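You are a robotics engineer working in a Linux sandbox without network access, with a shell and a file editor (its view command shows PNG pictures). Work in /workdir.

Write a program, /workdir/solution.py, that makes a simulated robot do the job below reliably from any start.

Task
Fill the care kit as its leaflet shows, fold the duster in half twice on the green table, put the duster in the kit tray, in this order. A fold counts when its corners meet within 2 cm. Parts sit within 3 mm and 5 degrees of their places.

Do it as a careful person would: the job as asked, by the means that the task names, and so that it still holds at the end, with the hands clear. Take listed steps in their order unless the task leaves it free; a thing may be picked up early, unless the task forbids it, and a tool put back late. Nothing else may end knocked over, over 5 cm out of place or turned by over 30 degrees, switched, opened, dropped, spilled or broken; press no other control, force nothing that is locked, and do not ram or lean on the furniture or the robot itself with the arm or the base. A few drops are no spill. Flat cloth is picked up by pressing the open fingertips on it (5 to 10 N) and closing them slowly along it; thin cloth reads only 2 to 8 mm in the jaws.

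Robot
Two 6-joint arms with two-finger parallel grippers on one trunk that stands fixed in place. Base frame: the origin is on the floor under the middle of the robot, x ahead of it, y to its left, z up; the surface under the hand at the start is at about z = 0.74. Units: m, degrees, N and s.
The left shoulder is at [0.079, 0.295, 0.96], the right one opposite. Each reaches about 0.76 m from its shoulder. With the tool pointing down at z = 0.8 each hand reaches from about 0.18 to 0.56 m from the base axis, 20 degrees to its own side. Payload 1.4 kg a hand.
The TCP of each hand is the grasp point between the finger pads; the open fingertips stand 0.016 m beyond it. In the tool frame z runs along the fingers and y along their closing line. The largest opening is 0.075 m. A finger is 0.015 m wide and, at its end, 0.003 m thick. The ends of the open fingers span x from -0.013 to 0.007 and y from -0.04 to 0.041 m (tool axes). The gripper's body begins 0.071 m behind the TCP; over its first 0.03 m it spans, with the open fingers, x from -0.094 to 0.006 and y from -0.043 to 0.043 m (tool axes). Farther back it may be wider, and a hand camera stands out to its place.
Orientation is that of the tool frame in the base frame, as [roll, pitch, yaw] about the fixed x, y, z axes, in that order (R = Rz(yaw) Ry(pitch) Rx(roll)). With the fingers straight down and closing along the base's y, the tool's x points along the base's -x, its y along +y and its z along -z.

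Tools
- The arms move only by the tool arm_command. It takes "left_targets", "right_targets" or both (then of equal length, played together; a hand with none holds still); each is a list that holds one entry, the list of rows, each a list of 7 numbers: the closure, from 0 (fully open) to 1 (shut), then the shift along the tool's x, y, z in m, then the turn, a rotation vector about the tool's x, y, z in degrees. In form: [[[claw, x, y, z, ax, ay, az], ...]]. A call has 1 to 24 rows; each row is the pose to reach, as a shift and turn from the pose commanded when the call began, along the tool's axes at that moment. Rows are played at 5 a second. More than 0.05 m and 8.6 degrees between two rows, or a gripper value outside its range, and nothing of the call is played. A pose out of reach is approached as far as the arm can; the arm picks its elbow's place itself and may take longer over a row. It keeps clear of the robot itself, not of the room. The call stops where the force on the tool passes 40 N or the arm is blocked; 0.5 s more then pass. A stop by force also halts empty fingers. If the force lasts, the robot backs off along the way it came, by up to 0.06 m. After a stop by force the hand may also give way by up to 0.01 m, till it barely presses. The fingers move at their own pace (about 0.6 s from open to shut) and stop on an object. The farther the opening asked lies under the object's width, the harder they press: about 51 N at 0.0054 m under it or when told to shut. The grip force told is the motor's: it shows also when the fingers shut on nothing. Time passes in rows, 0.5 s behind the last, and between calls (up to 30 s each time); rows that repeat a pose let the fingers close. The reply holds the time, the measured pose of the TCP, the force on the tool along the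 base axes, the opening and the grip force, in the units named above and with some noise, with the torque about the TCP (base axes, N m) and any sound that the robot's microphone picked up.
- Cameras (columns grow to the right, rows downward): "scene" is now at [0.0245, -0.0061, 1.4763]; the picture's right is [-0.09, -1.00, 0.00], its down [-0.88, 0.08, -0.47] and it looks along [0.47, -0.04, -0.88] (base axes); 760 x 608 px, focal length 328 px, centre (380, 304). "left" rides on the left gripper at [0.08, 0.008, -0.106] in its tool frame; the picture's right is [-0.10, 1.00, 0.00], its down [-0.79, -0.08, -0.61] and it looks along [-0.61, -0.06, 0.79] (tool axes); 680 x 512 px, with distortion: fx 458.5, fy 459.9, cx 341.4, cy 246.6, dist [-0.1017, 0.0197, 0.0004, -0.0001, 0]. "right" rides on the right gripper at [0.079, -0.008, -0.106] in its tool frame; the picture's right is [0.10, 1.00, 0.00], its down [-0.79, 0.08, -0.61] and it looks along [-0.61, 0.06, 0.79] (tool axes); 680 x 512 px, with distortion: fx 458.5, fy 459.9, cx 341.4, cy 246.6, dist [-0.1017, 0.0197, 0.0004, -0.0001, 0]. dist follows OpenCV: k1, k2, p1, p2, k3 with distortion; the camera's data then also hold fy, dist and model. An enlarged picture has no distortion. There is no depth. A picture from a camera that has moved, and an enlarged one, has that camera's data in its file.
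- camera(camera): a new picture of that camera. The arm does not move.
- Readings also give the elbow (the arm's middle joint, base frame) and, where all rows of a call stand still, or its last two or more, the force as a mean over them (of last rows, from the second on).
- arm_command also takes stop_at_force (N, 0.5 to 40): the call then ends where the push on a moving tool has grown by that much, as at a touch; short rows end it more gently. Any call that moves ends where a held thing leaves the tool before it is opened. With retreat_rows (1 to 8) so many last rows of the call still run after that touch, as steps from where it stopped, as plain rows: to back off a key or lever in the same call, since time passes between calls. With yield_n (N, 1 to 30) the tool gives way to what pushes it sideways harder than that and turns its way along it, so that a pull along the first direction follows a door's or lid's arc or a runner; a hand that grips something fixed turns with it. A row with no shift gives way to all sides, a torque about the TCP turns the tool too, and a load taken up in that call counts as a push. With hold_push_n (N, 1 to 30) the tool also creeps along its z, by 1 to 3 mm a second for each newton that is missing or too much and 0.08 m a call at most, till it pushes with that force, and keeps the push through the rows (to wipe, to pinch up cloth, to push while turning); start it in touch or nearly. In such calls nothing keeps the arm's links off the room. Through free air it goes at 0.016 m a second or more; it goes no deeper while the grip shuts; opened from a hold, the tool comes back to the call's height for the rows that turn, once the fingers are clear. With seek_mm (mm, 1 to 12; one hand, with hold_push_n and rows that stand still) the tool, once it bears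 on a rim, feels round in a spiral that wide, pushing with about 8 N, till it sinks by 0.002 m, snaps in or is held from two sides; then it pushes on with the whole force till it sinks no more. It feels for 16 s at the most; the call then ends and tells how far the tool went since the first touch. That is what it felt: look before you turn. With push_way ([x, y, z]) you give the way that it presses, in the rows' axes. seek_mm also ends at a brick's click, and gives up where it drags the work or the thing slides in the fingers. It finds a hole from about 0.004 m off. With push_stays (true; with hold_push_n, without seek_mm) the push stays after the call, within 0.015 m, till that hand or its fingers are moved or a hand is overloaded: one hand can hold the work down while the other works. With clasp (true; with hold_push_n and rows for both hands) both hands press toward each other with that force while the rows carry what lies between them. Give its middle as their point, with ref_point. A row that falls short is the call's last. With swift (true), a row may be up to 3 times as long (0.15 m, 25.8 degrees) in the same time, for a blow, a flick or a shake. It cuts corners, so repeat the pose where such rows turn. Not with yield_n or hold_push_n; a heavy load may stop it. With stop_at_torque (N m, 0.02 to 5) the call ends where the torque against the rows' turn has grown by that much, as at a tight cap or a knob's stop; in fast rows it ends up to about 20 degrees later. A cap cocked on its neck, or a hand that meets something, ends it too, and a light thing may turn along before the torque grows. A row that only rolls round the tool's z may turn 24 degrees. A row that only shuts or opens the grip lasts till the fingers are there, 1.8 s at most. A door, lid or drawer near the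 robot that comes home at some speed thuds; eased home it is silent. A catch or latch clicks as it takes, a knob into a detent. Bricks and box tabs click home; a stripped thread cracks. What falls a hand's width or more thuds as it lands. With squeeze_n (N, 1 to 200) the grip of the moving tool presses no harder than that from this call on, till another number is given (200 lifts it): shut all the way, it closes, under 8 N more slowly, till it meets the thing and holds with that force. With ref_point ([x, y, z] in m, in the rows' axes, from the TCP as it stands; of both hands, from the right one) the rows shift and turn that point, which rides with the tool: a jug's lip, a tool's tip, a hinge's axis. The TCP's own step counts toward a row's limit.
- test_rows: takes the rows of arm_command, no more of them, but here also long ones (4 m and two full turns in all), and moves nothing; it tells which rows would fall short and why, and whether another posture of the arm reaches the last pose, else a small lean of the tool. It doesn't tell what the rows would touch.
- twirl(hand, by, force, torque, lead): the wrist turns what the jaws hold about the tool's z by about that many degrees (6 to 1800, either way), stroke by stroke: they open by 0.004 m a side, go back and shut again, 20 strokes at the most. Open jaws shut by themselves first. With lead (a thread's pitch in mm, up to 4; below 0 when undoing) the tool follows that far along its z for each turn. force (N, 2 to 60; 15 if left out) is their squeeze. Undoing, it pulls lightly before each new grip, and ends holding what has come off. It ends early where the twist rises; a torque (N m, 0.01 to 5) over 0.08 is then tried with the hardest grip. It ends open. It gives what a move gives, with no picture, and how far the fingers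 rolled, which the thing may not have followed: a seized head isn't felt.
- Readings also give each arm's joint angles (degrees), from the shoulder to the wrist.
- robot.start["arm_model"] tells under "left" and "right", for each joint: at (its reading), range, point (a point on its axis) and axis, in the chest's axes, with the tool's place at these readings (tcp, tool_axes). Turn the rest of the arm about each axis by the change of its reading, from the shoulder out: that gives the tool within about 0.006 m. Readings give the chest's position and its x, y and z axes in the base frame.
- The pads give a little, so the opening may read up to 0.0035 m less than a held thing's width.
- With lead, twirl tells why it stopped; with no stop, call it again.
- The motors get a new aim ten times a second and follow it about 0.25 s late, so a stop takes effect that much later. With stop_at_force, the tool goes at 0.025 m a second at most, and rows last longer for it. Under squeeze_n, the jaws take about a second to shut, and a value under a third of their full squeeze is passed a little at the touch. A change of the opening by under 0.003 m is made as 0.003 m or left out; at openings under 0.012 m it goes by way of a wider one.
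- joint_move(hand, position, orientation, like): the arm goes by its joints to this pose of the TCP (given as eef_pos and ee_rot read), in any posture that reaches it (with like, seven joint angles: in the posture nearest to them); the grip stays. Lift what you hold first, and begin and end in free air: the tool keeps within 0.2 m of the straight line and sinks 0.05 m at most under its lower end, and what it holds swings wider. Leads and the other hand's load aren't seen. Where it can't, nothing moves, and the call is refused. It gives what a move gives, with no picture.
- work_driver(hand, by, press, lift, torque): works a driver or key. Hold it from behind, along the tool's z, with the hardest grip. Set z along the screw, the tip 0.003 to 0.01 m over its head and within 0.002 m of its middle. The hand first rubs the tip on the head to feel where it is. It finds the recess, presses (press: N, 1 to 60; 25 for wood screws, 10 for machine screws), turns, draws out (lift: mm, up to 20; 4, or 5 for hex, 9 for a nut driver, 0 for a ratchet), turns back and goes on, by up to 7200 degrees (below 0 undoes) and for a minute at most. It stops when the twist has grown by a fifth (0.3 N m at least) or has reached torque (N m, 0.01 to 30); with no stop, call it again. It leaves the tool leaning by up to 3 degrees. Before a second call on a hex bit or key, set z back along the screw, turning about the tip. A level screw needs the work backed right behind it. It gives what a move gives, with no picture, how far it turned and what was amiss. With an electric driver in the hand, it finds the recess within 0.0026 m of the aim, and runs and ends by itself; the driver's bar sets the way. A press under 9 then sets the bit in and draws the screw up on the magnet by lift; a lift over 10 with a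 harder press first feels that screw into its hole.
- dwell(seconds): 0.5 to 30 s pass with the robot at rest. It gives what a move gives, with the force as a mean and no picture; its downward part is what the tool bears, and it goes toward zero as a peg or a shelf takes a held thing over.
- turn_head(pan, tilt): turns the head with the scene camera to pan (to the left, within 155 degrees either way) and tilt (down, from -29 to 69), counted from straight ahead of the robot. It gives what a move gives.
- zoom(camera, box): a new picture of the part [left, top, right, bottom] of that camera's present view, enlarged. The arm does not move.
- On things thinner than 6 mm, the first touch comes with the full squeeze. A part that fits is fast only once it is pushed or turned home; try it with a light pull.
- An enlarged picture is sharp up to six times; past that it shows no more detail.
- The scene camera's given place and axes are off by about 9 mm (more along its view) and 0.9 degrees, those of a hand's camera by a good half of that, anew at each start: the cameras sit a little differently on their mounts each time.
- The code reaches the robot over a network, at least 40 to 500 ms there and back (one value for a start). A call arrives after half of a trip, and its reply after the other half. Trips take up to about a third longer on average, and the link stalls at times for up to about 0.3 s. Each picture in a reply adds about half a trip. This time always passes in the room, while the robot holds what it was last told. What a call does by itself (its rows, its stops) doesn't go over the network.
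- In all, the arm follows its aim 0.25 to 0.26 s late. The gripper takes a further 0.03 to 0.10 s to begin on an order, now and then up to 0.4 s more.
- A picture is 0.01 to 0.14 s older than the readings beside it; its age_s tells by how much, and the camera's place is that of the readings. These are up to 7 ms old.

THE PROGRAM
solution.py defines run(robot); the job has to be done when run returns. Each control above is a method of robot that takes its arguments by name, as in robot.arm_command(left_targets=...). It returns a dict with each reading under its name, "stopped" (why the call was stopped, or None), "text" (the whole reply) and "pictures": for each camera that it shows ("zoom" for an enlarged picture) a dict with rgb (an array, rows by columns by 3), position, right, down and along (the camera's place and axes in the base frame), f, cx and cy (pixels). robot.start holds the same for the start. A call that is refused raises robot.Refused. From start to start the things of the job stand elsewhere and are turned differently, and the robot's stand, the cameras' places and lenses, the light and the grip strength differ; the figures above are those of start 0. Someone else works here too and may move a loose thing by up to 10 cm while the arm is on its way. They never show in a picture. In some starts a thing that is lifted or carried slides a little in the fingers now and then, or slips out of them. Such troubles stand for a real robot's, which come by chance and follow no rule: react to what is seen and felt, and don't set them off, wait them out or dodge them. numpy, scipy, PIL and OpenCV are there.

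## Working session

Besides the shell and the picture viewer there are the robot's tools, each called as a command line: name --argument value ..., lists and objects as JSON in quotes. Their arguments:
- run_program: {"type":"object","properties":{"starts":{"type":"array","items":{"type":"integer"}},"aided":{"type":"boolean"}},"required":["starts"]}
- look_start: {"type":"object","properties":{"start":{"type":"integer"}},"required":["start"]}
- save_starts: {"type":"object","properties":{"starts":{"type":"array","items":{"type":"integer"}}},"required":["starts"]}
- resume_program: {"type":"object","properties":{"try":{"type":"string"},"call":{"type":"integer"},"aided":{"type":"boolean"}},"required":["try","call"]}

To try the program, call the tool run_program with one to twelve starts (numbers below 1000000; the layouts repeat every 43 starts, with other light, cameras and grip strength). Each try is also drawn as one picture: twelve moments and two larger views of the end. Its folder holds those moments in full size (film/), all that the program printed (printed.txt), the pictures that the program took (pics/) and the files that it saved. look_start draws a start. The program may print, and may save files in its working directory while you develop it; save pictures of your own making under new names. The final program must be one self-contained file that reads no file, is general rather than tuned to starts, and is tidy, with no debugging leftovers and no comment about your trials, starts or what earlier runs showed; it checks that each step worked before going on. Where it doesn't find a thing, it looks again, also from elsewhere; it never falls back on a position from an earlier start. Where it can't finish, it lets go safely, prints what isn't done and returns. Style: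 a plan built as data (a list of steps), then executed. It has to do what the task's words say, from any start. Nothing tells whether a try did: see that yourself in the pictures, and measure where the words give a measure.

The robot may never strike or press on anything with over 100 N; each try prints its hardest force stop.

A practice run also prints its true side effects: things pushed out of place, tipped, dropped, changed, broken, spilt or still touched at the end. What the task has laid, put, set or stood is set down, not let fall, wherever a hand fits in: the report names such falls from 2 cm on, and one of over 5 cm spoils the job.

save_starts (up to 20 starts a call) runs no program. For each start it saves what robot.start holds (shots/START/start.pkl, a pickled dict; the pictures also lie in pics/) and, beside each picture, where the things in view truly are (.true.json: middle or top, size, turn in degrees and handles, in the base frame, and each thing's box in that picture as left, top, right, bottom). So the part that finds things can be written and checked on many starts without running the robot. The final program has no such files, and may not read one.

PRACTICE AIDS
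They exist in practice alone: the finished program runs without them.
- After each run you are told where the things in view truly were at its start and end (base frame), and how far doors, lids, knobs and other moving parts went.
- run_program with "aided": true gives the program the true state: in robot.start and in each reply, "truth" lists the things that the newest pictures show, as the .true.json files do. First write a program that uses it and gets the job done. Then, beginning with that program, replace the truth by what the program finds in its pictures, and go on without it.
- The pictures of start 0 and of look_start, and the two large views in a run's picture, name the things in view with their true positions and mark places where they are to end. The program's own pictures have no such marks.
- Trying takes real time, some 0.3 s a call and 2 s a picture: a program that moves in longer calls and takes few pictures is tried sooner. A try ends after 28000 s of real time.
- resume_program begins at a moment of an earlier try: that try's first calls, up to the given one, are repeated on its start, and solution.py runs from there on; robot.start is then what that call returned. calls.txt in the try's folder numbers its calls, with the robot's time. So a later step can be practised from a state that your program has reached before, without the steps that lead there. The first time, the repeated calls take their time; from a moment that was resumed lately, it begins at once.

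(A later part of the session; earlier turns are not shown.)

```bash
cd /workdir && cat dev/devx.py dev/ya.py dev/yb.py
```

```text
import pickle, time
np.set_printoptions(precision=3,suppress=True,linewidth=170)
LAY={0: [0.423, 0.032, 0.535, -0.02], 1: [0.499, -0.004, 0.585, -0.07], 2: [0.413, 0.119, 0.535, 0.08], 3: [0.499, 0.02, 0.585, -0.02], 4: [0.439, 0.134, 0.535, 0.08], 5: [0.474, 0.029, 0.585, -0.02], 6: [0.479, 0.073, 0.585, 0.03], 7: [0.445, -0.034, 0.535, -0.07], 8: [0.434, 0.024, 0.535, -0.02], 9: [0.51, 0.149, 0.585, 0.08], 10: [0.489, 0.084, 0.585, 0.03], 11: [0.488, -0.079, 0.585, -0.12], 12: [0.475, -0.006, 0.585, -0.07], 13: [0.467, 0.133, 0.585, 0.08], 14: [0.537, 0.109, 0.635, 0.03], 15: [0.488, 0.064, 0.585, 0.03], 16: [0.4, 0.08, 0.485, 0.03], 17: [0.524, 0.063, 0.635, 0.03], 18: [0.504, 0.03, 0.585, -0.02], 19: [0.426, -0.011, 0.535, -0.07], 20: [0.42, 0.011, 0.535, -0.02], 21: [0.408, 0.133, 0.535, 0.08], 22: [0.378, 0.077, 0.485, 0.03], 23: [0.506, -0.032, 0.585, -0.07], 24: [0.457, 0.019, 0.585, -0.02], 25: [0.465, 0.018, 0.585, -0.02], 26: [0.427, -0.013, 0.535, -0.07], 27: [0.459, -0.087, 0.585, -0.12], 28: [0.435, 0.049, 0.535, -0.02], 29: [0.549, 0.019, 0.635, -0.02], 30: [0.452, 0.068, 0.535, 0.03], 31: [0.47, -0.03, 0.585, -0.07], 32: [0.539, 0.084, 0.635, 0.03], 33: [0.536, -0.031, 0.635, -0.07], 34: [0.5, 0.069, 0.585, 0.03], 35: [0.533, 0.014, 0.635, -0.02], 36: [0.497, 0.062, 0.585, 0.03], 37: [0.484, 0.116, 0.585, 0.03], 38: [0.487, 0.066, 0.585, 0.03], 39: [0.503, 0.123, 0.585, 0.08], 40: [0.422, -0.031, 0.535, -0.07], 41: [0.469, 0.074, 0.585, 0.03], 42: [0.528, 0.115, 0.635, 0.08]}
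def layout(robot):
    T=robot.start['truth']; k=[t for t in T if t['name']=='duster'][0]['centre'][:2]+[t for t in T if t['name']=='green table'][0]['top'][:2]
    return min(LAY,key=lambda s:norm(np.subtract(LAY[s],k)))
def to_map(c,P):
    t=c.true_table; return (np.array(P,float)-[t[0],t[1],0])@about_z(np.degrees(c.table[2])).T+[c.table[0],c.table[1],0]
def setup(robot,arms=(0,1)):
    c=Cell(robot); c.true_table=[t for t in robot.start['truth'] if t['name']=='green table'][0]['top']
    c.survey_table(); c.survey_duster()
    for i in arms: c.calibrate(c.arms[i])
    return c
def shot(c,at,w=0.25):
    half=np.array([1,.8])*w*1000*c.head.pixels_per_mm(at); m=c.head.project(at)
    return c.robot.zoom(camera='scene',box=[int(v) for v in np.r_[m-half,m+half]])['truth']
def cloth(c,tag,at=None,w=.25):
    T=shot(c,c.rim[0].mean(0) if at is None else at,w); t=[t for t in T if t['name']=='duster'][0]; C=to_map(c,t['own_corners'])
    open('tags.txt','a').write(f"{tag.replace(' ','_')} {c.robot.pics}\n")
    print(tag,(C*1e3-[0,0,740]).round().astype(int).tolist(),'top',t['top_z'],'open',t['lies_open']); return C
def mm(v): return (np.asarray(v)*1e3).round(1).tolist()
import builtins, traceback
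_log=open('log.txt','w')
def print(*a): builtins.print(*a,file=_log,flush=True)
class Proxy:
    def __init__(s,r): s.r=r; s.start=r.start; s.Refused=r.Refused; s.f=open('replies.txt','w'); s.n=0; s.pics=0
    def __getattr__(s,name):
        def call(**k):
            r=getattr(s.r,name)(**k); s.n+=1; s.pics+=name in('camera','zoom')
            s.f.write(f"#{s.n} {name} { {a:(len(b[0]) if 'targets' in a else b) for a,b in k.items()} }\n")
            if name not in('camera','zoom'): s.f.write(r['text']+'\n')
            s.f.flush(); return r
        return call
def run(robot):
    t0=time.time()
    try: experiment(Proxy(robot))
    except Exception: print(traceback.format_exc()[-600:])
    print('real',round(time.time()-t0))
def dump(c,name):
    c.call('dwell',seconds=.5); print('DUMP',name,c.robot.n)
    slim=lambda v:{k:x for k,x in v.__dict__.items() if k not in('rgb','smooth','tones')}
    pickle.dump(dict(arms=[(a.bias,a.doubt,a.opening) for a in c.arms],head=slim(c.head),rest={k:v for k,v in c.__dict__.items() if k not in('robot','left','right','arms','head')}),open(name+'.pkl','wb'))
def restore(robot,path):
    S=pickle.load(open(path,'rb')); c=Cell(robot); c.__dict__.update(S['rest']); c.head=object.__new__(View); c.head.__dict__.update(S['head'])
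    for a,(b,d,o) in zip(c.arms,S['arms']): a.bias,a.doubt,a.opening=b,d,o
    return c
def next_job():
    import json; Q=json.load(open('/workdir/dev/queue.json')); json.dump(Q[1:],open('/workdir/dev/queue.json','w')); print('JOB',Q[0]); return Q[0]
def cached(robot,s,run='033',name='fold2'):
    c=restore(robot,f'/workdir/runs/{run}_start{s}/{name}.pkl'); c.left.opening=c.right.opening=WIDEST
    c.park(c.left); c.park(c.right); c.call('turn_head',pan=0,tilt=HEAD_TILT); return c
import os
TIP=np.array([.005,0,.016]); XX=np.array([1.,0,0]); Y=np.array([0,1.,0])
def dirv(b): return about_z(b)[:,0]
def spread(C): return mm(max(norm(p-q) for p in C for q in C))
def ready(robot):
    s=layout(robot); path=f'/workdir/dev/cal/{s}.pkl'
    if os.path.exists(path):
        c=restore(robot,path); c.left.opening=c.right.opening=WIDEST; c.park(c.left); c.park(c.right); c.call('turn_head',pan=0,tilt=HEAD_TILT)
        c.rim=(np.array([[*LAY[s][:2],.74]]),None)
    else:
        c=setup(robot); dump(c,path[:-4])
    c.x0=c.table[0]-.308; return c,s
def pairs(tag,C): print(' ',tag,'SPREAD',spread(C),'far T-B',mm(C[2]-C[1])[:2],'held T-B',mm(C[3]-C[0])[:2],'held-far',mm((C[0]+C[3]-C[1]-C[2])/2)[:2])
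CAM=box_points((.068,-.028,-.137),(.108,.028,-.097),.02); BODY=box_points((-.094,-.066,-.101),(.006,.066,-.071),.02); WR=box_points((-.075,-.035,-.2),(-.01,.035,-.1),.03)
def room(a,p):
    pts=p.outward(np.vstack([CAM,BODY,WR])); return min(a.leeway(p),np.maximum(pts[:,0]-.165,pts[:,2]-.84).min()+.002,pts[:,2].min()-.735)
def facing(c,m,u,half,lean,tilt,spare=.012):
    """u points left; tilt>0: tips point outward."""
    best=None
    for t in sorted(np.arange(tilt-48,tilt+49,3.),key=lambda t:abs(t-tilt)):
        if abs(t)>45: continue
        T=turned(-u*np.radians(t)); P={a:placing(TIP,m+u*half*a.side,T@attitude(bearing(-u*a.side),lean)) for a in c.arms}
        r=min(room(a,p) for a,p in P.items())
        if best is None or r>best[0]: best=r,t,P
        if r>spare: break
    c.info.append((round(best[1]),round(best[0]*1e3))); return best[2]
def level(c,m,u,half,lean):
    P={}
    for a in c.arms:
        opts=[(l,t,placing(TIP,m+u*half*a.side,attitude(bearing(-u*a.side)+t*a.side,l))) for _,l,t in sorted((l-lean+1.3*abs(t),l,t) for l in range(lean,35,3) for t in range(-20,36,5))]
        l,t,P[a]=next((o for o in opts if room(a,o[2])>.012),None) or max(opts,key=lambda o:room(a,o[2])); c.info.append(('L',l,t))
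    return P
def follow(c,W,**k): return c.move({a:[P[a] for P in W] for a in W[0]},limp=True,**k)
def down(c,arms): return np.mean([a.reading.axes.T@-UP for a in arms],0).tolist()
def gather(c,poses,w,force,out=0.,u=Y,step=0.,inward=XX):
    """step: how much higher the finger on the `inward` side stands."""
    arms=list(poses); c.grip(arms,w); tip=lambda x:np.arcsin(step/max(x,.02)); ax=np.cross(inward,UP)
    poses={a:p.turned_about(p.outward(TIP),turned(ax*tip(w))).shifted(UP*step/2) for a,p in poses.items()}
    for a,p in poses.items(): c.travel(a,p.shifted(-p.axes[:,2]*.04),height=.84)
    low={a:p.shifted(UP*.007) for a,p in poses.items()}
    c.move({a:[p] for a,p in low.items()},step=.01); c.settle(low)
    n=min(14,int(w/.0032)); ws=[w]*8+list(np.linspace(w,0,n+1)[1:])+[0]*2
    c.play({a:[(a.reading.turned_about(a.reading.outward(TIP),turned(ax*(tip(x)-tip(w)))).shifted(u*a.side*out*min(1,i/8)),x) for i,x in enumerate(ws)] for a in arms},limp=True,hold_push_n=force,push_way=down(c,arms))
    print(' shut',[mm(a.pose.outward(TIP)-p.outward(TIP)) for a,p in poses.items()],[a.width for a in arms],c.stopped and c.stopped[:60]); return {a:a.pose.outward(TIP) for a in arms}
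def note(c,tag): open('tags.txt','a').write(f"{tag} {c.robot.pics}\n")
def peek(c,a,tag,box=(170,90,510,345)): c.from_hand(a,box); note(c,tag)
def clear(c,arms):
    if len(arms)>1:
        d=unit(flat(c.left.pose.at-c.right.pose.at))
        c.move({a:[a.drawn_in(a.pose.shifted(UP*.03+d*a.side*.03+[0,.05*a.side,0]))] for a in arms})
    for a in sorted(arms,key=lambda a:a.pose.at[0]): c.park(a)
def let_go(c,arms,way,w=.022):
    c.grip(arms,w,4,limp=True)
    c.move({a:[a.drawn_in(a.pose.shifted(-a.pose.axes[:,2]*d+way*e)) for d,e in((.012,.003),(.05,.006))] for a in arms},step=.008,limp=True)
def fold1(c,inset=.025,lean=16,pull=.004,drag=.04,tilt=30,z=.008):
    c.survey_duster(); K=duster_corners(c.rim); C=cloth(c,'start'); c.info=[]
    u=unit(flat(K[0]+K[3]-K[1]-K[2])); M=at_height(K.mean(0),TABLE_Z); half=norm(K[0]+K[3]-K[1]-K[2])/4-inset
    end=np.array([np.clip(.35,c.x0+.05,c.x0+.13),max(0,c.table[1]+.045),TABLE_Z+z]); top=end+XX*(.17+drag)+UP*(.175-z)
    P=level(c,M,u,half,lean); gather(c,P,.037,6); half+=pull; assert min(a.width for a in c.arms)>.001
    W=[{a:p.shifted(UP*.03) for a,p in P.items()},facing(c,(M+UP*.175)*.7+top*.3,u,half,lean,0),facing(c,top,Y,half,lean,12)]; follow(c,W,step=.02)
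    W=[facing(c,m,Y,half,lean,t) for m,t in (((top+end+XX*.02)/2-UP*drag*.2,tilt*.6),(end+XX*.02+UP*.006,tilt),(end,tilt))]; follow(c,W,step=.012)
    print(' plan',c.info); let_go(c,c.arms,-XX); clear(c,c.arms)
    C=cloth(c,'fold1',end+XX*.08); print('GAPS',mm(C[3]-C[0])[:2],mm(C[2]-C[1])[:2])
def rect(c):
    c.survey_duster(); K=duster_corners(c.rim)
    if norm(K[0]-K[1])<norm(K[1]-K[2]): K=np.roll(K,1,0)
    return at_height(K.mean(0),TABLE_Z),unit(flat(K[1]+K[2]-K[0]-K[3])),K
def spin(c,offset=-15,r=.10,force=3,stretch=.002,rows=22,gy=.0):
    M,u,K=rect(c); u=u*np.sign(-u[1]); h=bearing(u); G=np.array([np.clip(.43,c.x0+.18,c.x0+.225),max(0.,c.table[1]+gy),TABLE_Z])
    def at(k): return {a:M+(G-M)*[min(1,1.5*k),np.clip(2*k-1,0,1),0]-a.side*dirv(h*(1-k)+offset)*(r+stretch*k) for a in c.arms}
    def path(k):
        P={}
        for a,p in at(k).items():
            head=.45*a.heading_to(p)-.55*90*a.side
            P[a]=next((q for q in (placing(TIP,p,attitude(head-(head-a.heading_to(p))*max(0,l-34)/14,l)) for l in range(22,45)) if a.reaches(q,.015)),placing(TIP,p,attitude(a.heading_to(p),44)))
        return P
    P=path(0); c.grip(c.arms,0)
    print(' spinplan',[[(round(a.leeway(p)*1e3),round(np.degrees(np.arccos(-p.axes[2,2])))) for a,p in path(k).items()] for k in(0,.5,1)])
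    for a,p in P.items(): c.travel(a,p.shifted(UP*.03),height=.84)
    c.move({a:[p.shifted(UP*.006)] for a,p in P.items()},step=.01); pw=down(c,c.arms)
    c.grip(list(P),0,7,hold_push_n=force,push_way=pw); dz={a:(a.pose.outward(TIP)-P[a].outward(TIP))[2] for a in P}
    W=[path(k) for k in np.linspace(0,1,rows+1)[1:]]; W+=W[-1:]*2
    c.play({a:[(a.aim(w[a].shifted(UP*dz[a])),0) for w in W] for a in P},limp=True,hold_push_n=force,push_way=pw)
    print(' spun',c.stopped,mm(list(dz.values())),[mm(a.pose.outward(TIP)-W[-1][a].outward(TIP)) for a in P])
    c.move({a:[a.pose.shifted(UP*.04)] for a in P},step=.01); clear(c,list(P))
    C=cloth(c,'turned',G); print('GAPS',mm(C[3]-C[0])[:2],mm(C[2]-C[1])[:2],'angle',round(bearing(C[1]+C[2]-C[0]-C[3])),'len',mm(norm(C[1]-C[0]))); return C
def near_end(c):
    c.survey_duster(); K=duster_corners(c.rim); K=K[np.argsort(K[:,0])]; near=K[:2][np.argsort(K[:2,1])]; far=K[2:][np.argsort(K[2:,1])]
    n=unit(flat(far.mean(0)-near.mean(0))); return at_height(near[0],TABLE_Z),at_height(near[1],TABLE_Z),n,np.cross(UP,n)
def flip(c,C,a0=-.002,w=.039,force=12,ia=.013,ic=.022,lean=28,pull=.003,tilt=-25,grip=.042,zl=.012,zs=.014,wo=.05,static=1,out=.004,side=.005,step=.0015):
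    R,Lf=c.right,c.left; Cl,O,n,u=near_end(c); d=a0+w/2; c.info=[]
    ats={R:Cl+n*(d-.002)+u*ic,Lf:O+n*(d-.003)-u*ia}; M=(ats[R]+ats[Lf])/2; half=norm(ats[R]-ats[Lf])/2; v=unit(ats[Lf]-ats[R])
    got=gather(c,level(c,M,v,half,lean),w,force,out,u,step,n); half+=pull; peek(c,Lf,'jaws')
    D=cloth(c,'pinched',M+n*.1,.22); print(' gath',mm((D-C)@n)); M=at_height((got[R]+got[Lf])/2,TABLE_Z); assert min(a.width for a in c.arms)>.001
    F=max(c.x0+.195,.43); B=np.array([F-.178,M[1],TABLE_Z+.17])
    follow(c,[facing(c,M+UP*.025,u,half,lean,5),facing(c,(M+B)/2+UP*.01,u,half,lean,15),facing(c,B,Y,half,lean,15)],step=.015)
    D=cloth(c,'dragged',B+[.18,0,-.17],.18); pairs('dragged',D)
    far=at_height(D[[1,2]].mean(0),TABLE_Z); n=unit(flat(far-B)-Y*(half+side)); u=np.cross(UP,n); E=far-u*(half+side)-n*grip; mid=E-n*.03; print(' F',mm(F),mm(far[:2]),'dir',round(bearing(n)))
    P=lambda x,z,t:facing(c,E+n*x+UP*z,u,half,lean,t)
    Q=P(0,zl,tilt); t=c.info[-1][0]; follow(c,[P(-.12,.135,5),P(-.075,.075,tilt*.7),P(-.04,.03,tilt),P(-.015,zl+.004,tilt),Q],step=.012); c.settle(Q,.002,1)
    D=cloth(c,'laid',mid,.14); pairs('laid',D); print(' far moved',mm(D[[1,2]].mean(0)-far)[:2]); peek(c,Lf,'h1')
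    cl=n*np.cos(np.radians(t))+UP*np.sin(np.radians(t)); sh=-cl*wo/2*static+UP*(abs(cl[2])*wo/2*(1-abs(static)))
    c.play({a:[(a.aim(p.shifted(sh*k)),wo*k) for k in (.15,.3,.5,.75,1,1,1)] for a,p in Q.items()},limp=True); pairs('open',cloth(c,'open',mid,.14)); peek(c,Lf,'h2')
    x=sh@n-wo/2*cl@n
    def low(x,t):
        P(x+wo/2,zs,t); t=c.info.pop()[0]; return P(x+wo/2*np.cos(np.radians(t)),zs+wo/2*abs(np.sin(np.radians(t))),t)
    follow(c,[low(x+.004,0),low(.01,10),low(.04,15)],step=.008); peek(c,Lf,'h3')
    c.move({a:[a.drawn_in(a.pose.shifted(UP*.04))] for a in c.arms},step=.02,limp=True); print(' plan',c.info)
    clear(c,c.arms); C=cloth(c,'fold2',mid,.14); pairs('END',C); print(' far moved',mm(C[[1,2]].mean(0)-far)[:2]); return C
def ends(rim,M,u,band=.022):
    d=rim[0]-M; near=abs(d@np.cross(UP,u))<band; t=d@u
    return t[near&(t<0)].max(),t[near&(t>0)].min()
def stow(c,C,w=.05,force=10,frac=.55,a0=-.008,tilt=30,step=.005):
    R=c.right; c.survey_duster(); K=duster_corners(c.rim); mid=at_height(K.mean(0),TABLE_Z); e=unit(flat(K[2]-K[1])); u=np.cross(UP,e)
    E=at_height(K[1]+(K[2]-K[1])*frac,TABLE_Z); t0,t1=ends(c.rim,E+u*.08,u); E=E+u*(.08+t0)
    def pose(p,h,t=0):
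        Q=[placing(TIP,p,turned(dirv(h)*np.radians(t))@attitude(h,l)) for l in range(0,45,3)]; return next((q for q in Q if R.reaches(q,.015)),Q[-1])
    h=bearing(e); got=gather(c,{R:pose(E+u*(a0+w/2),h)},w,force,step=step,inward=u)[R]; D=cloth(c,'gripped',mid,.14); print(' moved',mm((D-C)@u)); peek(c,R,'edge')
    tray=np.array([c.table[0]-.146,c.table[1]-.266,.745]); L=.13; end=tray+[(frac-.5)*.16,-.065,.010]; H=.766+.175; top=at_height(end+Y*(L+.025),H)
    W=[pose(at_height(got+u*.01,.78),h),pose(at_height(got+u*.06,.85),h),pose(at_height(got+u*.09,H),h),pose(top,0)]
    V=[pose(at_height(top,.745+L+.015),0,5),pose(at_height(end+Y*(L*.5+.012),.745+L*.5),0,tilt*.6),pose(end+Y*.015+UP*.006,0,tilt),pose(end,0,tilt)]
    print(' room',[round(R.leeway(p)*1e3) for p in W+V]); c.move({R:W},step=.012,limp=True); c.call('dwell',seconds=.5); D=cloth(c,'hang',tray+Y*.08+UP*.1,.18); print(' hang',mm(D-D.mean(0)))
    c.move({R:V},step=.008,limp=True); pairs('put',cloth(c,'put',tray,.16))
    let_go(c,[R],-Y,.03); c.park(R); C=cloth(c,'final',tray,.16); pairs('TRAY',C)
CLAMP=np.array([-.003,0,.016])
def edge_axes(d,theta,cam):
    z=d*np.sin(np.radians(theta))-UP*np.cos(np.radians(theta)); x=np.cross(UP,d); x=x*np.sign(x@cam); return np.stack([x,np.cross(z,x),z],1)
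def iron(c,m,n,u,half,lean=28,force=3,wo=.075,static=1.,rows=14):
    P=level(c,m,u,half,lean); c.grip(c.arms,0)
    c.move({a:[a.pose.raised_to(.775),p.shifted(UP*.035),p.shifted(UP*.011)] for a,p in P.items()},step=.012); c.settle({a:p.shifted(UP*.011) for a,p in P.items()},.002,1)
    ws=[0]*7+list(np.linspace(0,wo,rows+1)[1:])+[wo]*2
    c.play({a:[(a.reading.shifted(n*x/2*static),x) for x in ws] for a in c.arms},limp=True,hold_push_n=force,push_way=down(c,c.arms))
    print(' ironed',[mm(a.pose.outward(TIP)-p.outward(TIP)) for a,p in P.items()],c.stopped); peek(c,c.left,'ir',(100,40,580,400))
    c.move({a:[a.drawn_in(a.pose.shifted(UP*.04))] for a in c.arms},step=.01,limp=True)
def gather(c,poses,w,force,out=0.,u=Y,step={},inward=XX):
    arms=list(poses); c.grip(arms,w); tip=lambda a,x:np.arcsin(step.get(a,0)/max(x,.02)); ax=np.cross(inward,UP)
    poses={a:p.turned_about(p.outward(TIP),turned(ax*tip(a,w))).shifted(UP*step.get(a,0)/2) for a,p in poses.items()}
    for a,p in poses.items(): c.travel(a,p.shifted(-p.axes[:,2]*.04),height=.84)
    low={a:p.shifted(UP*.007) for a,p in poses.items()}
    c.move({a:[p] for a,p in low.items()},step=.01); c.settle(low)
    n=min(14,int(w/.0032)); ws=[w]*8+list(np.linspace(w,0,n+1)[1:])+[0]*2
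    c.play({a:[(a.reading.turned_about(a.reading.outward(TIP),turned(ax*(tip(a,x)-tip(a,w)))).shifted(u*a.side*out*min(1,i/8)),x) for i,x in enumerate(ws)] for a in arms},limp=True,hold_push_n=force,push_way=down(c,arms))
    print(' shut',[mm(a.pose.outward(TIP)-p.outward(TIP)) for a,p in poses.items()],[a.width for a in arms],c.stopped and c.stopped[:60]); return {a:a.pose.outward(TIP) for a in arms}
def pin(c,a,at,lean=32,force=3,far=False):
    c.grip([a],0); Q=next((q for q in (placing(TIP,at,attitude(-90*a.side+t*a.side,lean)) for t in range(0,60,10)) if a.reaches(q,.012)))
    if far: c.travel(a,Q.shifted(UP*.03),height=.84)
    c.move({a:[Q.shifted(UP*.03),Q.shifted(UP*.011)]},step=.012,limp=True); c.grip([a],0,7,hold_push_n=force,push_way=down(c,[a]),limp=True)
def lift(c,a,by): c.move({a:[a.drawn_in(a.pose.shifted(np.array(by)))]},step=.01,limp=True)
def flip(c,C,a0=-.004,w=.041,force=12,ia=.013,ic=.022,lean=28,pull=0,tilt=-25,grip=.036,zl=.012,out=.008,side=.016,wo=.03,fwd=.008,st=.0005,back=.025,wide=.004,**I):
    R,Lf=c.right,c.left; Cl,O,n,u=near_end(c); d=a0+w/2; c.info=[]
    ats={R:Cl+n*(d-.002)+u*ic,Lf:O+n*(d-.003)-u*ia}; M=(ats[R]+ats[Lf])/2; half=norm(ats[R]-ats[Lf])/2; v=unit(ats[Lf]-ats[R])
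    got=gather(c,level(c,M,v,half,lean),w,force,out,u,{Lf:st},n); half=norm(got[R]-got[Lf])/2+pull; peek(c,Lf,'jaws')
    D=cloth(c,'pinched',M+n*.1,.22); print(' gath',mm((D-C)@n),'half',mm(half),'corner-tip',mm((D[[0,3]]-got[Lf])@u)); M=at_height((got[R]+got[Lf])/2,TABLE_Z); assert .001<min(a.width for a in c.arms)<.01
    F=max(c.x0+.2,.46); B=np.array([F-.178,M[1],TABLE_Z+.17])
    follow(c,[facing(c,M+UP*.025,u,half,lean,5),facing(c,(M+B)/2+UP*.01,u,half,lean,15),facing(c,B,Y,half,lean,15)],step=.015)
    D=cloth(c,'dragged',B+[.18,0,-.17],.18); pairs('dragged',D)
    far=at_height(D[[1,2]].mean(0),TABLE_Z); n=unit(flat(far-B)-Y*(half+side)); u=np.cross(UP,n); E=far-u*(half+side)-n*grip; mid=E-n*.03; print(' F',mm(F),mm(far[:2]),'dir',round(bearing(n)))
    P=lambda x,z,t:facing(c,E+n*x+UP*z,u,half,lean,t)
    def st(tag): D=cloth(c,'_'+tag,mid,.14); pairs(tag,D); print('      far moved',mm(D[[1,2]].mean(0)-far)[:2],'z',mm(D[[0,3],2]-.74))
    Q=P(0,zl,tilt); follow(c,[P(-.12,.135,5),P(-.075,.075,tilt*.7),P(-.04,.03,tilt),P(-.015,zl+.004,tilt),Q],step=.012); c.settle(Q,.002,1)
    st('laid'); c.grip(c.arms,wo,6,limp=True); c.move({a:[a.drawn_in(a.pose.shifted(UP*.035+n*fwd))] for a in c.arms},step=.008,limp=True); st('open')
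    iron(c,E-n*back,n,u,half+wide,**I); print(' plan',c.info); clear(c,c.arms); st('END'); return cloth(c,'fold2',mid,.14)
def stow(c,C,theta=45,w=.05,reach=.028,gap=0.,extra=.015,frac=.5,tl=40,need=.12):
    R,Lf=c.right,c.left
    def edge():
        c.survey_duster(); K=duster_corners(c.rim); mid=at_height(K.mean(0),TABLE_Z); e=unit(flat(K[2]+K[3]-K[1]-K[0])); u=np.cross(UP,e)
        E=mid+e*(frac-.5)*.16; t0,t1=ends(c.rim,E,u); return mid,e,u,E+u*t0
    mid,e,u,E=edge(); more=c.table[1]-.148+need-E[1]
    if more>.005:
        pin(c,Lf,E+u*.125,30,far=True); n=int(more/.005)+1
        c.play({Lf:[(Lf.reading.shifted(Y*(more+.004)*min(1,k/n)),0) for k in range(1,n+3)]},limp=True,hold_push_n=3,push_way=down(c,[Lf])); lift(c,Lf,UP*.04); c.park(Lf)
        D=cloth(c,'slid',mid+Y*more,.14); pairs('slid',D); print('  by',mm(more),mm((D-C).mean(0))[:2]); C=D; mid,e,u,E=edge()
    pin(c,Lf,E+u*.115,35,far=True)
    c.grip([R],w); th=np.radians(theta); A=edge_axes(u,theta,-XX)
    P=placing(CLAMP,at_height(E+u*(reach+w/2*np.cos(th)),TABLE_Z+gap+(w/2+.0035)*np.sin(th)),A); out=P.shifted(-u*(reach+.012))
    c.travel(R,out.shifted(UP*.035),height=.84); c.move({R:[out.shifted(UP*.003)]},step=.02); c.settle({R:out},tries=2)
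    c.move({R:[P,P]},step=.006); print(' in',mm(R.pose.at-P.at),c.stopped and c.stopped[:40],round(room(R,out)*1e3),'wall',mm(E[1]-c.table[1]+.148)); peek(c,R,'s1',(130,60,550,376))
    G=placing(CLAMP,at_height(E+u*(reach+.002),TABLE_Z+.006),A); c.play({R:[(R.aim(P.toward(G,k)),w*(1-k)) for k in np.linspace(0,1,9)[1:]]+[(R.aim(G),0)]*2},limp=True)
    lift(c,Lf,UP*.04+Y*.02); c.park(Lf)
    D=cloth(c,'scooped',mid,.14); print(' w',R.width,'moved',mm((D-C).mean(0))[:2]); pairs('scooped',D); peek(c,R,'s2',(130,60,550,376))
    tray=np.array([c.table[0]-.146,c.table[1]-.266,.745]); here=G.outward(CLAMP); L=.16-reach; end=tray+[(frac-.5)*.16,-.078+reach,.008]; H=.766+L+.025
    def pose(p,t):
        Q=[placing(CLAMP,p,turned(Y*np.radians(-l))@edge_axes(Y,k,-XX)) for _,k,l in sorted((k-t+2*l,k,l) for k in range(int(t),61,4) for l in range(0,31,5))]
        return next((q for q in Q if R.reaches(q,.012)),Q[0])
    top=at_height(end+Y*(L+extra),H)
    W=[pose(at_height(here+Y*.012,.785),40),pose(at_height(here+Y*.035,.84),25),pose(at_height(here+Y*.04,H),10),pose(top,10)]
    V=[pose(at_height(top,.745+L+.004),10),pose(at_height(end+Y*(L*.5+.012),.745+L*.5),25),pose(end+Y*.015+UP*.006,tl-2),pose(end,tl)]
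    print(' room',[(round(room(R,p)*1e3),round(np.degrees(np.arcsin(p.axes[1,2]))),round(np.degrees(np.arcsin(p.axes[0,2])))) for p in W+V]); c.move({R:W},step=.012,limp=True); c.call('dwell',seconds=.5); D=cloth(c,'hang',tray+Y*.08+UP*.1,.18); print('  air',mm(D-D.mean(0)))
    c.move({R:V},step=.008,limp=True); pairs('put',cloth(c,'put',tray,.16))
    cl=R.pose.axes[:,1]*np.sign(R.pose.axes[2,1]); P=R.pose.shifted(cl*.03*.35)
    c.play({R:[(R.aim(R.pose.toward(P,k)),.03*k) for k in(.33,.66,1,1)]},limp=True)
    c.move({R:[P.shifted(-Y*d+UP*e) for d,e in((.018,.003),(.036,.016),(.045,.05))]},step=.006,limp=True)
    c.park(R); C=cloth(c,'final',tray,.16); pairs('TRAY',C); print(' at',mm(C.mean(0)-tray))
```

```bash
cd /workdir && cat dev/yg.py dev/yi.py dev/yk.py dev/y1.py
```

```text
def cloth(c,tag,at=None,w=.25):
    T=shot(c,c.rim[0].mean(0) if at is None else at,w); t=[t for t in T if t['name']=='duster'][0]; C=to_map(c,t['own_corners']); c.top=round((t['top_z']-.74)*1e3)
    open('tags.txt','a').write(f"{tag.replace(' ','_')} {c.robot.pics}\n")
    if tag[0]!='_': print(tag,(C*1e3-[0,0,740]).round().astype(int).tolist(),'top',c.top)
    return C
def ints(v): return str((np.asarray(v)*1e3).round().astype(int).tolist()).replace(' ','')
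def state(c,tag,at,w=.15):
    D=cloth(c,'_'+tag,at,w); print(' ',tag,'top',c.top,'S',spread(D),ints((D-D.mean(0))[:,:2 if np.ptp(D[:,2])<.004 else 3])); return D
def spin(c,way=1,offset=15,r=.10,force=3,stretch=.002,rows=22,gy=.015):
    M,u,K=rect(c); u=u*np.sign(-u[1]*way); h=bearing(u); G=np.array([np.clip(.43,c.x0+.18,c.x0+.225),max(0.,c.table[1]+gy),TABLE_Z])
    def at(k): return {a:M+(G-M)*[min(1,1.5*k),np.clip(2*k-1,0,1),0]-way*a.side*dirv(h*(1-k)-offset*way)*(r+stretch*k) for a in c.arms}
    def path(k):
        P={}
        for a,p in at(k).items():
            head=.45*a.heading_to(p)-.55*90*a.side
            P[a]=next((q for q in (placing(TIP,p,attitude(head-(head-a.heading_to(p))*max(0,l-34)/14,l)) for l in range(22,45)) if a.reaches(q,.015)),placing(TIP,p,attitude(a.heading_to(p),44)))
        return P
    P=path(0); c.grip(c.arms,0)
    for a,p in P.items(): c.travel(a,p.shifted(UP*.03),height=.84)
    c.move({a:[p.shifted(UP*.006)] for a,p in P.items()},step=.01); pw=down(c,c.arms)
    c.grip(list(P),0,7,hold_push_n=force,push_way=pw); dz={a:(a.pose.outward(TIP)-P[a].outward(TIP))[2] for a in P}
    W=[path(k) for k in np.linspace(0,1,rows+1)[1:]]; W+=W[-1:]*2
    c.play({a:[(a.aim(w[a].shifted(UP*dz[a])),0) for w in W] for a in P},limp=True,hold_push_n=force,push_way=pw)
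    c.move({a:[a.pose.shifted(UP*.04)] for a in P},step=.01); clear(c,list(P))
    C=cloth(c,'_turned',G); print('spun',c.stopped,'GAPS',ints((C[3]-C[0])[:2]),ints((C[2]-C[1])[:2]),'angle',round(bearing(way*(C[1]+C[2]-C[0]-C[3])))); return C
def pinch(c,poses,ws,force):
    for a,p in poses.items(): c.grip([a],ws[a]); c.travel(a,p.shifted(-p.axes[:,2]*.04),height=.84)
    low={a:p.shifted(UP*.007) for a,p in poses.items()}
    c.move({a:[p] for a,p in low.items()},step=.01); c.settle(low); rows={}
    for a,w in ws.items():
        n=min(14,int(w/.0032)); rows[a]=[(a.reading,x) for x in [w]*(22-n)+list(np.linspace(w,0,n+1)[1:])+[0]*2]
    c.play(rows,limp=True,hold_push_n=force,push_way=down(c,list(poses)))
    print(' shut',[ints(a.pose.outward(TIP)-p.outward(TIP)) for a,p in poses.items()],[a.width for a in poses],c.stopped and c.stopped[:60]); return {a:a.pose.outward(TIP) for a in poses}
def sloppy(c,C,wc=.037,wo=.075,force=9,ic=.022,io=.018,lean=29,drag=.04,tilt=30,z=.008,pull=.002):
    R,Lf=c.right,c.left; c.info=[]; c.survey_duster()
    n=unit(flat(C[0]+C[3]-C[1]-C[2])); u=np.cross(UP,n); M=at_height(C.mean(0)+u*.08,TABLE_Z); t0,t1=ends(c.rim,M,u,.035); t0+=io; t1-=ic; M=M+u*(t0+t1)/2; half=(t1-t0)/2
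    got=pinch(c,level(c,M,u,half,lean),{Lf:wc,R:wo},force); D=cloth(c,'_pinched',M,.2); print(' gath',ints(abs((D-C)@n)))
    half=norm(got[R]-got[Lf])/2+pull; M=at_height((got[R]+got[Lf])/2,TABLE_Z)
    end=np.array([max(.36,c.x0+.07),M[1],TABLE_Z+z]); top=end+XX*(.165+drag)+UP*(.175-z)
    follow(c,[{a:a.pose.shifted(UP*.03) for a in c.arms},facing(c,(M+UP*.175)*.7+top*.3,u,half,lean,0),facing(c,top,Y,half,lean,12)],step=.02)
    follow(c,[facing(c,m,Y,half,lean,t) for m,t in (((top+end+XX*.02)/2-UP*drag*.2,tilt*.6),(end+XX*.02+UP*.006,tilt),(end,tilt))],step=.012)
    let_go(c,c.arms,-XX); clear(c,c.arms); return state(c,'sloppy',end+XX*.06)
def square(c):
    c.survey_duster(); K=duster_corners(c.rim); return at_height(K.mean(0),TABLE_Z),K
def twist(c,a,M,G,by,force=3):
    c.grip([a],WIDEST); n=int(max(abs(by)/5,norm(G-M)/.006,4))
    W=[leaning(a,TIP,M+(G-M)*k,by*(k-.5),most=44) for k in np.linspace(0,1,n+1)]
    W=[leaning(a,TIP,M+(G-M)*k,by*(k-.5)+a.heading_to(M)-a.heading_to(M+(G-M)*k),most=44) for k in np.linspace(0,1,n+1)]
    c.travel(a,W[0].shifted(UP*.04),height=.84); c.move({a:[W[0].shifted(UP*.009)]},step=.008); pw=down(c,[a])
    c.grip([a],WIDEST,7,hold_push_n=force,push_way=pw); dz=(a.pose.outward(TIP)-M)[2]
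    c.play({a:[(a.aim(w.shifted(UP*dz)),WIDEST) for w in W[1:]+W[-1:]*2]},limp=True,hold_push_n=force,push_way=pw)
    c.move({a:[a.pose.shifted(UP*.045)]},step=.01); c.park(a)
def near_edge(c):
    M,K=square(c); d=c.rim[0]-M; pts=c.rim[0][(d[:,0]<-.03)&(abs(d[:,1]+.01)<.05)]; k=np.polyfit(pts[:,1],pts[:,0],1); u=unit(np.array([k[0],1,0])); n=np.cross(u,UP)
    E=np.array([np.polyval(k,M[1]),M[1],TABLE_Z]); t0,t1=ends(c.rim,E+n*.02,u,.012); return E+u*t0,u,n,t1-t0,M
def rehang(c,C,reach=.026,w=.05,tilt=50,ib=.024,sep=.105,rise=.06,leans=(34,34),gap=.001,pinned=True,drag=.03,H=.172,pull=.001,again=True):
    R,Lf=c.right,c.left; O,u,n,L,M=near_edge(c); print('  edge',ints(O[:2]),round(bearing(u))-90,mm(L)); c.info=[]; half=sep/2; E=O+u*(ib+half)
    Q=pair(c,E+n*reach+UP*gap,u,half,leans,tilt,lower=w); G=pair(c,E+n*(reach+.002)+UP*.006,u,half,leans,c.info[-1][1])
    def enter(a,Q,G):
        O=Q.shifted(-n*(reach+.014)); c.grip([a],w,limp=True); c.travel(a,O.shifted(UP*.04),height=.84)
        c.move({a:[O.shifted(UP*.003)]},step=.02,limp=True); c.settle({a:O},tries=2); peek(c,a,'at'+a.name[0],(130,60,550,376))
        c.move({a:[Q,Q]},step=.006,limp=True); print(' in',ints(a.pose.at-Q.at),c.stopped and c.stopped[:50]); peek(c,a,'in'+a.name[0],(130,60,550,376))
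        shut_on(c,[a],{a:Q},{a:G},w); peek(c,a,'on'+a.name[0],(130,60,550,376))
    if pinned: pin(c,Lf,O+n*.04+u*.135,32,far=True)
    enter(R,Q[R],G[R])
    if pinned: lift(c,Lf,UP*.04+Y*.05)
    sag=.135-np.sqrt(.135**2-rise**2); c.move({R:[G[R].shifted(UP*rise/2+(u+n*.5)*sag/4),G[R].shifted(UP*rise+(u+n*.5)*sag)]},step=.01,limp=True); state(c,'ramp',M)
    enter(Lf,Q[Lf].shifted(u*sag*.25),G[Lf].shifted(u*sag*.25+UP*.006)); state(c,'held',M); print('  ',[a.width for a in c.arms],c.info)
    M=E+n*reach; half+=pull; P=lambda m,t:pair(c,m,Y,half,leans,t); k=XX
    def hang(M,end,tag,first):
        c.info=[]; top=at_height(end+k*(.145+drag),TABLE_Z+H)
        follow(c,[P(at_height(M+n*.015,first),40),P(at_height(M+n*.05,.84),25),P(at_height(M+n*.09,.74+H),8),P(top,8)],step=.015); c.call('dwell',seconds=.5)
        state(c,'hang'+tag,top-UP*.08,.2)
        follow(c,[P((top+end+k*.02)/2-UP*drag*.2,27),P(end+k*.02+UP*.006,40),P(end,45)],step=.012); state(c,'laid'+tag,end+k*.06)
    end=np.array([max(.37,c.x0+.08),M[1],TABLE_Z+.008]); hang(M,end,'1',.74+rise)
    if again: hang(end,end,'2',.775)
    Q={a:a.pose for a in c.arms}; w=.036; O={a:p.shifted(p.axes[:,1]*np.sign(p.axes[2,1])*w*.42) for a,p in Q.items()}
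    c.play({a:[(a.aim(Q[a].toward(O[a],s)),w*s) for s in(.25,.5,.75,1,1)] for a in Q},limp=True); state(c,'open',end+k*.06)
    c.move({a:[a.drawn_in(p.shifted(-XX*d+UP*e)) for d,e in((.02,.002),(.04,.006),(.05,.04))] for a,p in O.items()},step=.008,limp=True)
    clear(c,c.arms); return state(c,'END',end+k*.06)
def fold2(c,C,S={},**o):
    C=sloppy(c,C,**S); M,K=square(c); G=np.array([max(.44,c.x0+.14),M[1],TABLE_Z]); twist(c,c.left,M,G,92); C=state(c,'twisted',G)
    a=bearing(near_edge(c)[1])-90; print('  off by',round(a))
    if abs(a)>7: M,K=square(c); twist(c,c.left,M,G,-a*1.1); C=state(c,'twisted',G)
    rehang(c,C,**o)
def free_end(c,at):
    P=duster_rim(c.from_head(at,.2))[0]; note(c,'fe'); P=P[P[:,0]<P[:,0].min()+.11]
    B=P[(P@dirv(148)).argmax()]; Q=P[norm(P-B)<.03]; T=Q[(Q@dirv(107)).argmax()]; K=P[(P@dirv(225)).argmax()]
    side=P[(P[:,1]>B[1]-.04)&(P[:,0]>T[0]+.01)&(P[:,0]<T[0]+.085)]; slope=np.polyfit(side[:,0],side[:,1],1)[0]
    return B,T,K,np.degrees(np.arctan(slope))
def overhang(c,n,u):
    a=c.left; v=c.from_hand(a,(170,90,510,345)); note(c,'jaws'); v=v.placed(*a.camera(v,a.bias)); tip=a.pose.outward(TIP)
    px=np.argwhere(cv2.erode((yellowness(v)>.5).astype(np.uint8),np.ones((3,3))))[:,::-1]; d=v.on_plane(px,tip[2]+.002)-tip; along,out=d@n,d@u
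    jaw=(along>-.006)&(along<.012); lost=((along<-.009)&(out>-.012)).sum()
    return (np.percentile(out[jaw],99.5) if jaw.sum()>20 else 0.),int(lost)
def end_pinch(c,C,a0=-.004,w=.041,force=12,ia=.015,ic=.022,lean=30,out=.004,st=.0005,sr=0.):
    R,Lf=c.right,c.left; Cl,O,n,u=near_end(c); d=a0+w/2; c.info=[]
    ats={R:Cl+n*(d-.002)+u*ic,Lf:O+n*(d-.003)-u*ia}; M=(ats[R]+ats[Lf])/2; half=norm(ats[R]-ats[Lf])/2; v=unit(ats[Lf]-ats[R])
    got=gather(c,level(c,M,v,half,lean),w,force,out,u,{Lf:st,R:sr},n); half=norm(got[R]-got[Lf])/2; over,lost=overhang(c,n,u)
    D=cloth(c,'_pinched',M+n*.1,.22); print(' gath',ints((D-C)@n),'half',mm(half),'over',mm(over),'true',ints((D[[0,3]]-got[Lf])@u),'lost',lost,'skew',mm((got[Lf]-got[R])@n)); assert .001<min(a.width for a in c.arms)<.012
    return at_height((got[R]+got[Lf])/2,TABLE_Z),u,half,over
def slay(c,C,P={},drag=.035,tilt=-25,zl=.010,wo=.04,more=.015,pull=.001,lean=30,back=.029,raise_=0.,high=.02):
    M,u,half,over=end_pinch(c,C,**P); half+=pull; L=.288; c.info=[]; xf=max(.30,c.x0+.04); y=M[1]; up=unit(Y*2*half+UP*raise_)
    F=lambda x,z,t,y=y,u=up:facing(c,np.array([x,y,TABLE_Z+z]),u,half,lean,t)
    follow(c,[facing(c,M+UP*.03,u,half,lean,0),F(M[0]+.02,.15,0),F(M[0]+.06,.25,0),F(max(xf,.36),L+high+.005,0),F(xf-drag,L+high+.005,0)],step=.02); c.call('dwell',seconds=1)
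    D=cloth(c,'_hang',np.array([xf,y,.85]),.25); print('  hang',ints(D-c.left.pose.outward(TIP)))
    run=.16+more
    follow(c,[F(xf-drag*.6,L+.002,0),F(xf+.03,L-.03,5),F(xf+run*.6,L-run*.6,12),F(xf+run+.012,L-run+.005,20)],step=.012)
    D=cloth(c,'_half',np.array([xf+.08,y,.74]),.2); B,T,K,ang=free_end(c,np.array([xf+.08,y,.74]))
    print('  half free',ints((D[[1,2]]-[xf,y+half+over,.74])[:,:2]),'seen-true',ints((B-D[1])[:2]),ints((T-D[2])[:2]),'closed',ints((K-B)[:2]),'ang',round(ang,1))
    E=(B+T)/2 if norm(B-T)>.005 else B+XX*.006
    n=dirv(np.clip(ang,-8,8)); v=np.cross(UP,n); T=E+n*back-v*(half+over)
    Q=F(T[0],zl,tilt,T[1],v); t=c.info[-1][0]
    follow(c,[F((xf+run+T[0])/2+.01,(L-run)*.6,tilt*.5+8,(y+T[1])/2,unit(up+v)),F(T[0]+.02,zl+.018,tilt,T[1],v),Q],step=.012); c.settle(Q,.002,1)
    mid=E+[.07,-.08,0]; D=state(c,'placed',mid); print('   tilt',t,'corner-tip',ints(D[[0,3]]-c.left.pose.outward(TIP)),'free moved',ints((D[[1,2]].mean(0)-E)[:2])); peek(c,c.left,'h1')
    cl=n*np.cos(np.radians(t))+UP*np.sin(np.radians(t)); sh=-cl*wo/2
    c.play({a:[(a.aim(p.shifted(sh*k)),wo*k) for k in (.15,.3,.5,.75,1,1,1)] for a,p in Q.items()},limp=True); peek(c,c.left,'h2')
    c.move({a:[a.drawn_in(a.pose.shifted(UP*.04-XX*.005))] for a in c.arms},step=.008,limp=True); clear(c,c.arms); return state(c,'END',mid)
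def gather2(c,poses,w,force,step,inward,pause=.010,last=6,stride=.0034):
    arms=list(poses); c.grip(arms,w); tip=lambda a,x:np.arcsin(step.get(a,0)/max(x,.02)); ax=np.cross(inward,UP)
    poses={a:p.turned_about(p.outward(TIP),turned(ax*tip(a,w))).shifted(UP*step.get(a,0)/2) for a,p in poses.items()}
    for a,p in poses.items():
        if norm(a.pose.at-p.at)>.08: c.travel(a,p.shifted(-p.axes[:,2]*.04),height=.84)
    low={a:p.shifted(UP*.007) for a,p in poses.items()}
    c.move({a:[p.shifted(UP*.015),p] for a,p in low.items()},step=.012); c.settle(low)
    ws=[w]*8+list(np.linspace(w,pause,int((w-pause)/stride)+1)[1:]); n=c.robot.n
    c.play({a:[(a.reading,x) for x in ws] for a in arms},limp=True,hold_push_n=force,push_way=down(c,arms)); s1=c.stopped; w1=[a.width for a in arms]
    c.play({a:[(a.reading,x) for x in [pause]*2+[0]*3] for a in arms},limp=True,hold_push_n=last,push_way=down(c,arms))
    print(' shut',[ints(a.pose.outward(TIP)-p.outward(TIP)) for a,p in poses.items()],mm(w1),[(mm(a.width),round(a.squeeze)) for a in arms],'calls',c.robot.n-n,s1 and s1[:50]); return {a:a.pose.outward(TIP) for a in arms}
def end_pinch(c,C,a0=-.004,w=.041,force=12,ia=.014,ic=.020,lean=30,st=.0005,sr=0.,tag='',**o):
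    R,Lf=c.right,c.left; Cl,O,n,u=near_end(c); d=a0+w/2; c.info=[]
    ats={R:Cl+n*(d-.002)+u*ic,Lf:O+n*(d-.003)-u*ia}; M=(ats[R]+ats[Lf])/2; half=norm(ats[R]-ats[Lf])/2; v=unit(ats[Lf]-ats[R]); print(' before',ints((C[3]-C[0])[:2]),'near finger - B0',mm((ats[Lf]-C[0])@n-w/2),'slant',round(bearing(v)-bearing(u)))
    got=gather2(c,level(c,M,v,half,lean),w,force,{Lf:st,R:sr},n,**o); half=norm(got[R]-got[Lf])/2; over,lost=overhang(c,n,u); note(c,'jaws'+tag)
    return at_height((got[R]+got[Lf])/2,TABLE_Z),u,half,over
def trial(c,C,P,tag,tilt=-25,wo=.04,lean=30):
    M,u,half,over=end_pinch(c,C,tag=tag,**P); n=np.cross(u,UP); F=lambda x,z,t:facing(c,M+n*x+UP*z,u,half+.001,lean,t)
    follow(c,[F(.003,.03,0),F(.055,.10,0)],step=.015); c.call('dwell',seconds=.5); peek(c,c.left,'up'+tag,(100,40,580,400))
    D=cloth(c,'_up'+tag,M+n*.1,.2); d=D[[0,3]]-c.left.pose.outward(TIP); ok=norm(d).max()<.03; print('  lifted','OK' if ok else 'LOST',ints(d),'far',ints((D-C)[[1,2]]@n),[(mm(a.width),round(a.squeeze)) for a in c.arms])
    Q=F(.008,.010,tilt); follow(c,[F(.025,.04,tilt*.6),F(.004,.014,tilt),Q],step=.012); t=c.info[-1][0]; sh=-(n*np.cos(np.radians(t))+UP*np.sin(np.radians(t)))*wo/2
    c.play({a:[(a.aim(p.shifted(sh*k)),wo*k) for k in (.15,.3,.5,.75,1,1,1)] for a,p in Q.items()},limp=True)
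    c.move({a:[a.drawn_in(a.pose.shifted(UP*.04-XX*.005))] for a in c.arms},step=.008,limp=True); clear(c,c.arms)
    D=cloth(c,'_back'+tag,M+n*.14,.22); print('  back',ints((D-C)@n),'far pair',ints((D[2]-D[1])[:2]),'z',ints(D[[0,3],2]-.74)); return D
def slay(c,C,P={},tilt=-25,zl=.014,wo=.04,pull=.001,lean=30,back=.029,raise_=.008,path=((-.01,.286,0),(.06,.275,10),(.13,.245,20),(.185,.195,28),(.2,.125,28))):
    M,u,half,over=end_pinch(c,C,**P); half+=pull; over-=.006; L=.288; c.info=[]; xf=max(.30,c.x0+.04); y=M[1]; up=unit(Y*2*half+UP*raise_)
    F=lambda x,z,t,y=y,u=up:facing(c,np.array([x,y,TABLE_Z+z]),u,half,lean,t)
    follow(c,[facing(c,M+UP*.03,u,half,lean,0),F(M[0]+.02,.15,0),F(M[0]+.06,.25,0),F(max(xf,.36),L+.025,0),F(xf-.03,L+.025,0)],step=.02); c.call('dwell',seconds=1)
    D=cloth(c,'_hang',np.array([xf,y,.85]),.25); print('  hang',ints(D-c.left.pose.outward(TIP)))
    follow(c,[F(xf+x,z,t) for x,z,t in path],step=.014); print('  plan',c.info[-5:])
    D=cloth(c,'_half',np.array([xf+.08,y,.74]),.2); B,T,K,ang=free_end(c,np.array([xf+.08,y,.74]))
    print('  half free',ints((D[[1,2]]-[xf,y+half+over,.74])[:,:2]),'seen-true',ints((B-D[1])[:2]),ints((T-D[2])[:2]),'closed',ints((K-B)[:2]),'ang',round(ang,1))
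    E=(B+T)/2 if norm(B-T)>.005 else B+XX*.002
    n=dirv(np.clip(ang,-8,8)); v=np.cross(UP,n); T=E+n*back-v*(half+over)
    Q=F(T[0],zl,tilt,T[1],v); t=c.info[-1][0]
    follow(c,[F(T[0]+.1,.085,tilt*.5+8,(y+T[1])/2,unit(up+v)),F(T[0]+.02,zl+.018,tilt,T[1],v),Q],step=.012); c.settle(Q,.002,1)
    mid=E+[.07,-.08,0]; D=state(c,'placed',mid); print('   tilt',t,'corner-tip',ints(D[[0,3]]-c.left.pose.outward(TIP)),'free moved',ints((D[[1,2]].mean(0)-E)[:2])); peek(c,c.left,'h1')
    cl=n*np.cos(np.radians(t))+UP*np.sin(np.radians(t)); sh=-cl*wo/2
    c.play({a:[(a.aim(p.shifted(sh*k)),wo*k) for k in (.15,.3,.5,.75,1,1,1)] for a,p in Q.items()},limp=True); peek(c,c.left,'h2')
    c.move({a:[a.drawn_in(a.pose.shifted(UP*.04-XX*.005))] for a in c.arms},step=.008,limp=True); clear(c,c.arms); return state(c,'END',mid)
def experiment(robot):
    c,s=ready(robot); fold1(c); C=spin(c,1)
    P={0:dict(w=.038),10:dict(w=.035),14:dict(w=.041,force=6),28:dict(w=.038,force=7),29:dict(w=.041),8:dict(w=.038,a0=-.007,force=9)}[s]; print('VAR',P)
    for k in 'ab': C=trial(c,C,P,k)
    slay(c,C,P)
```

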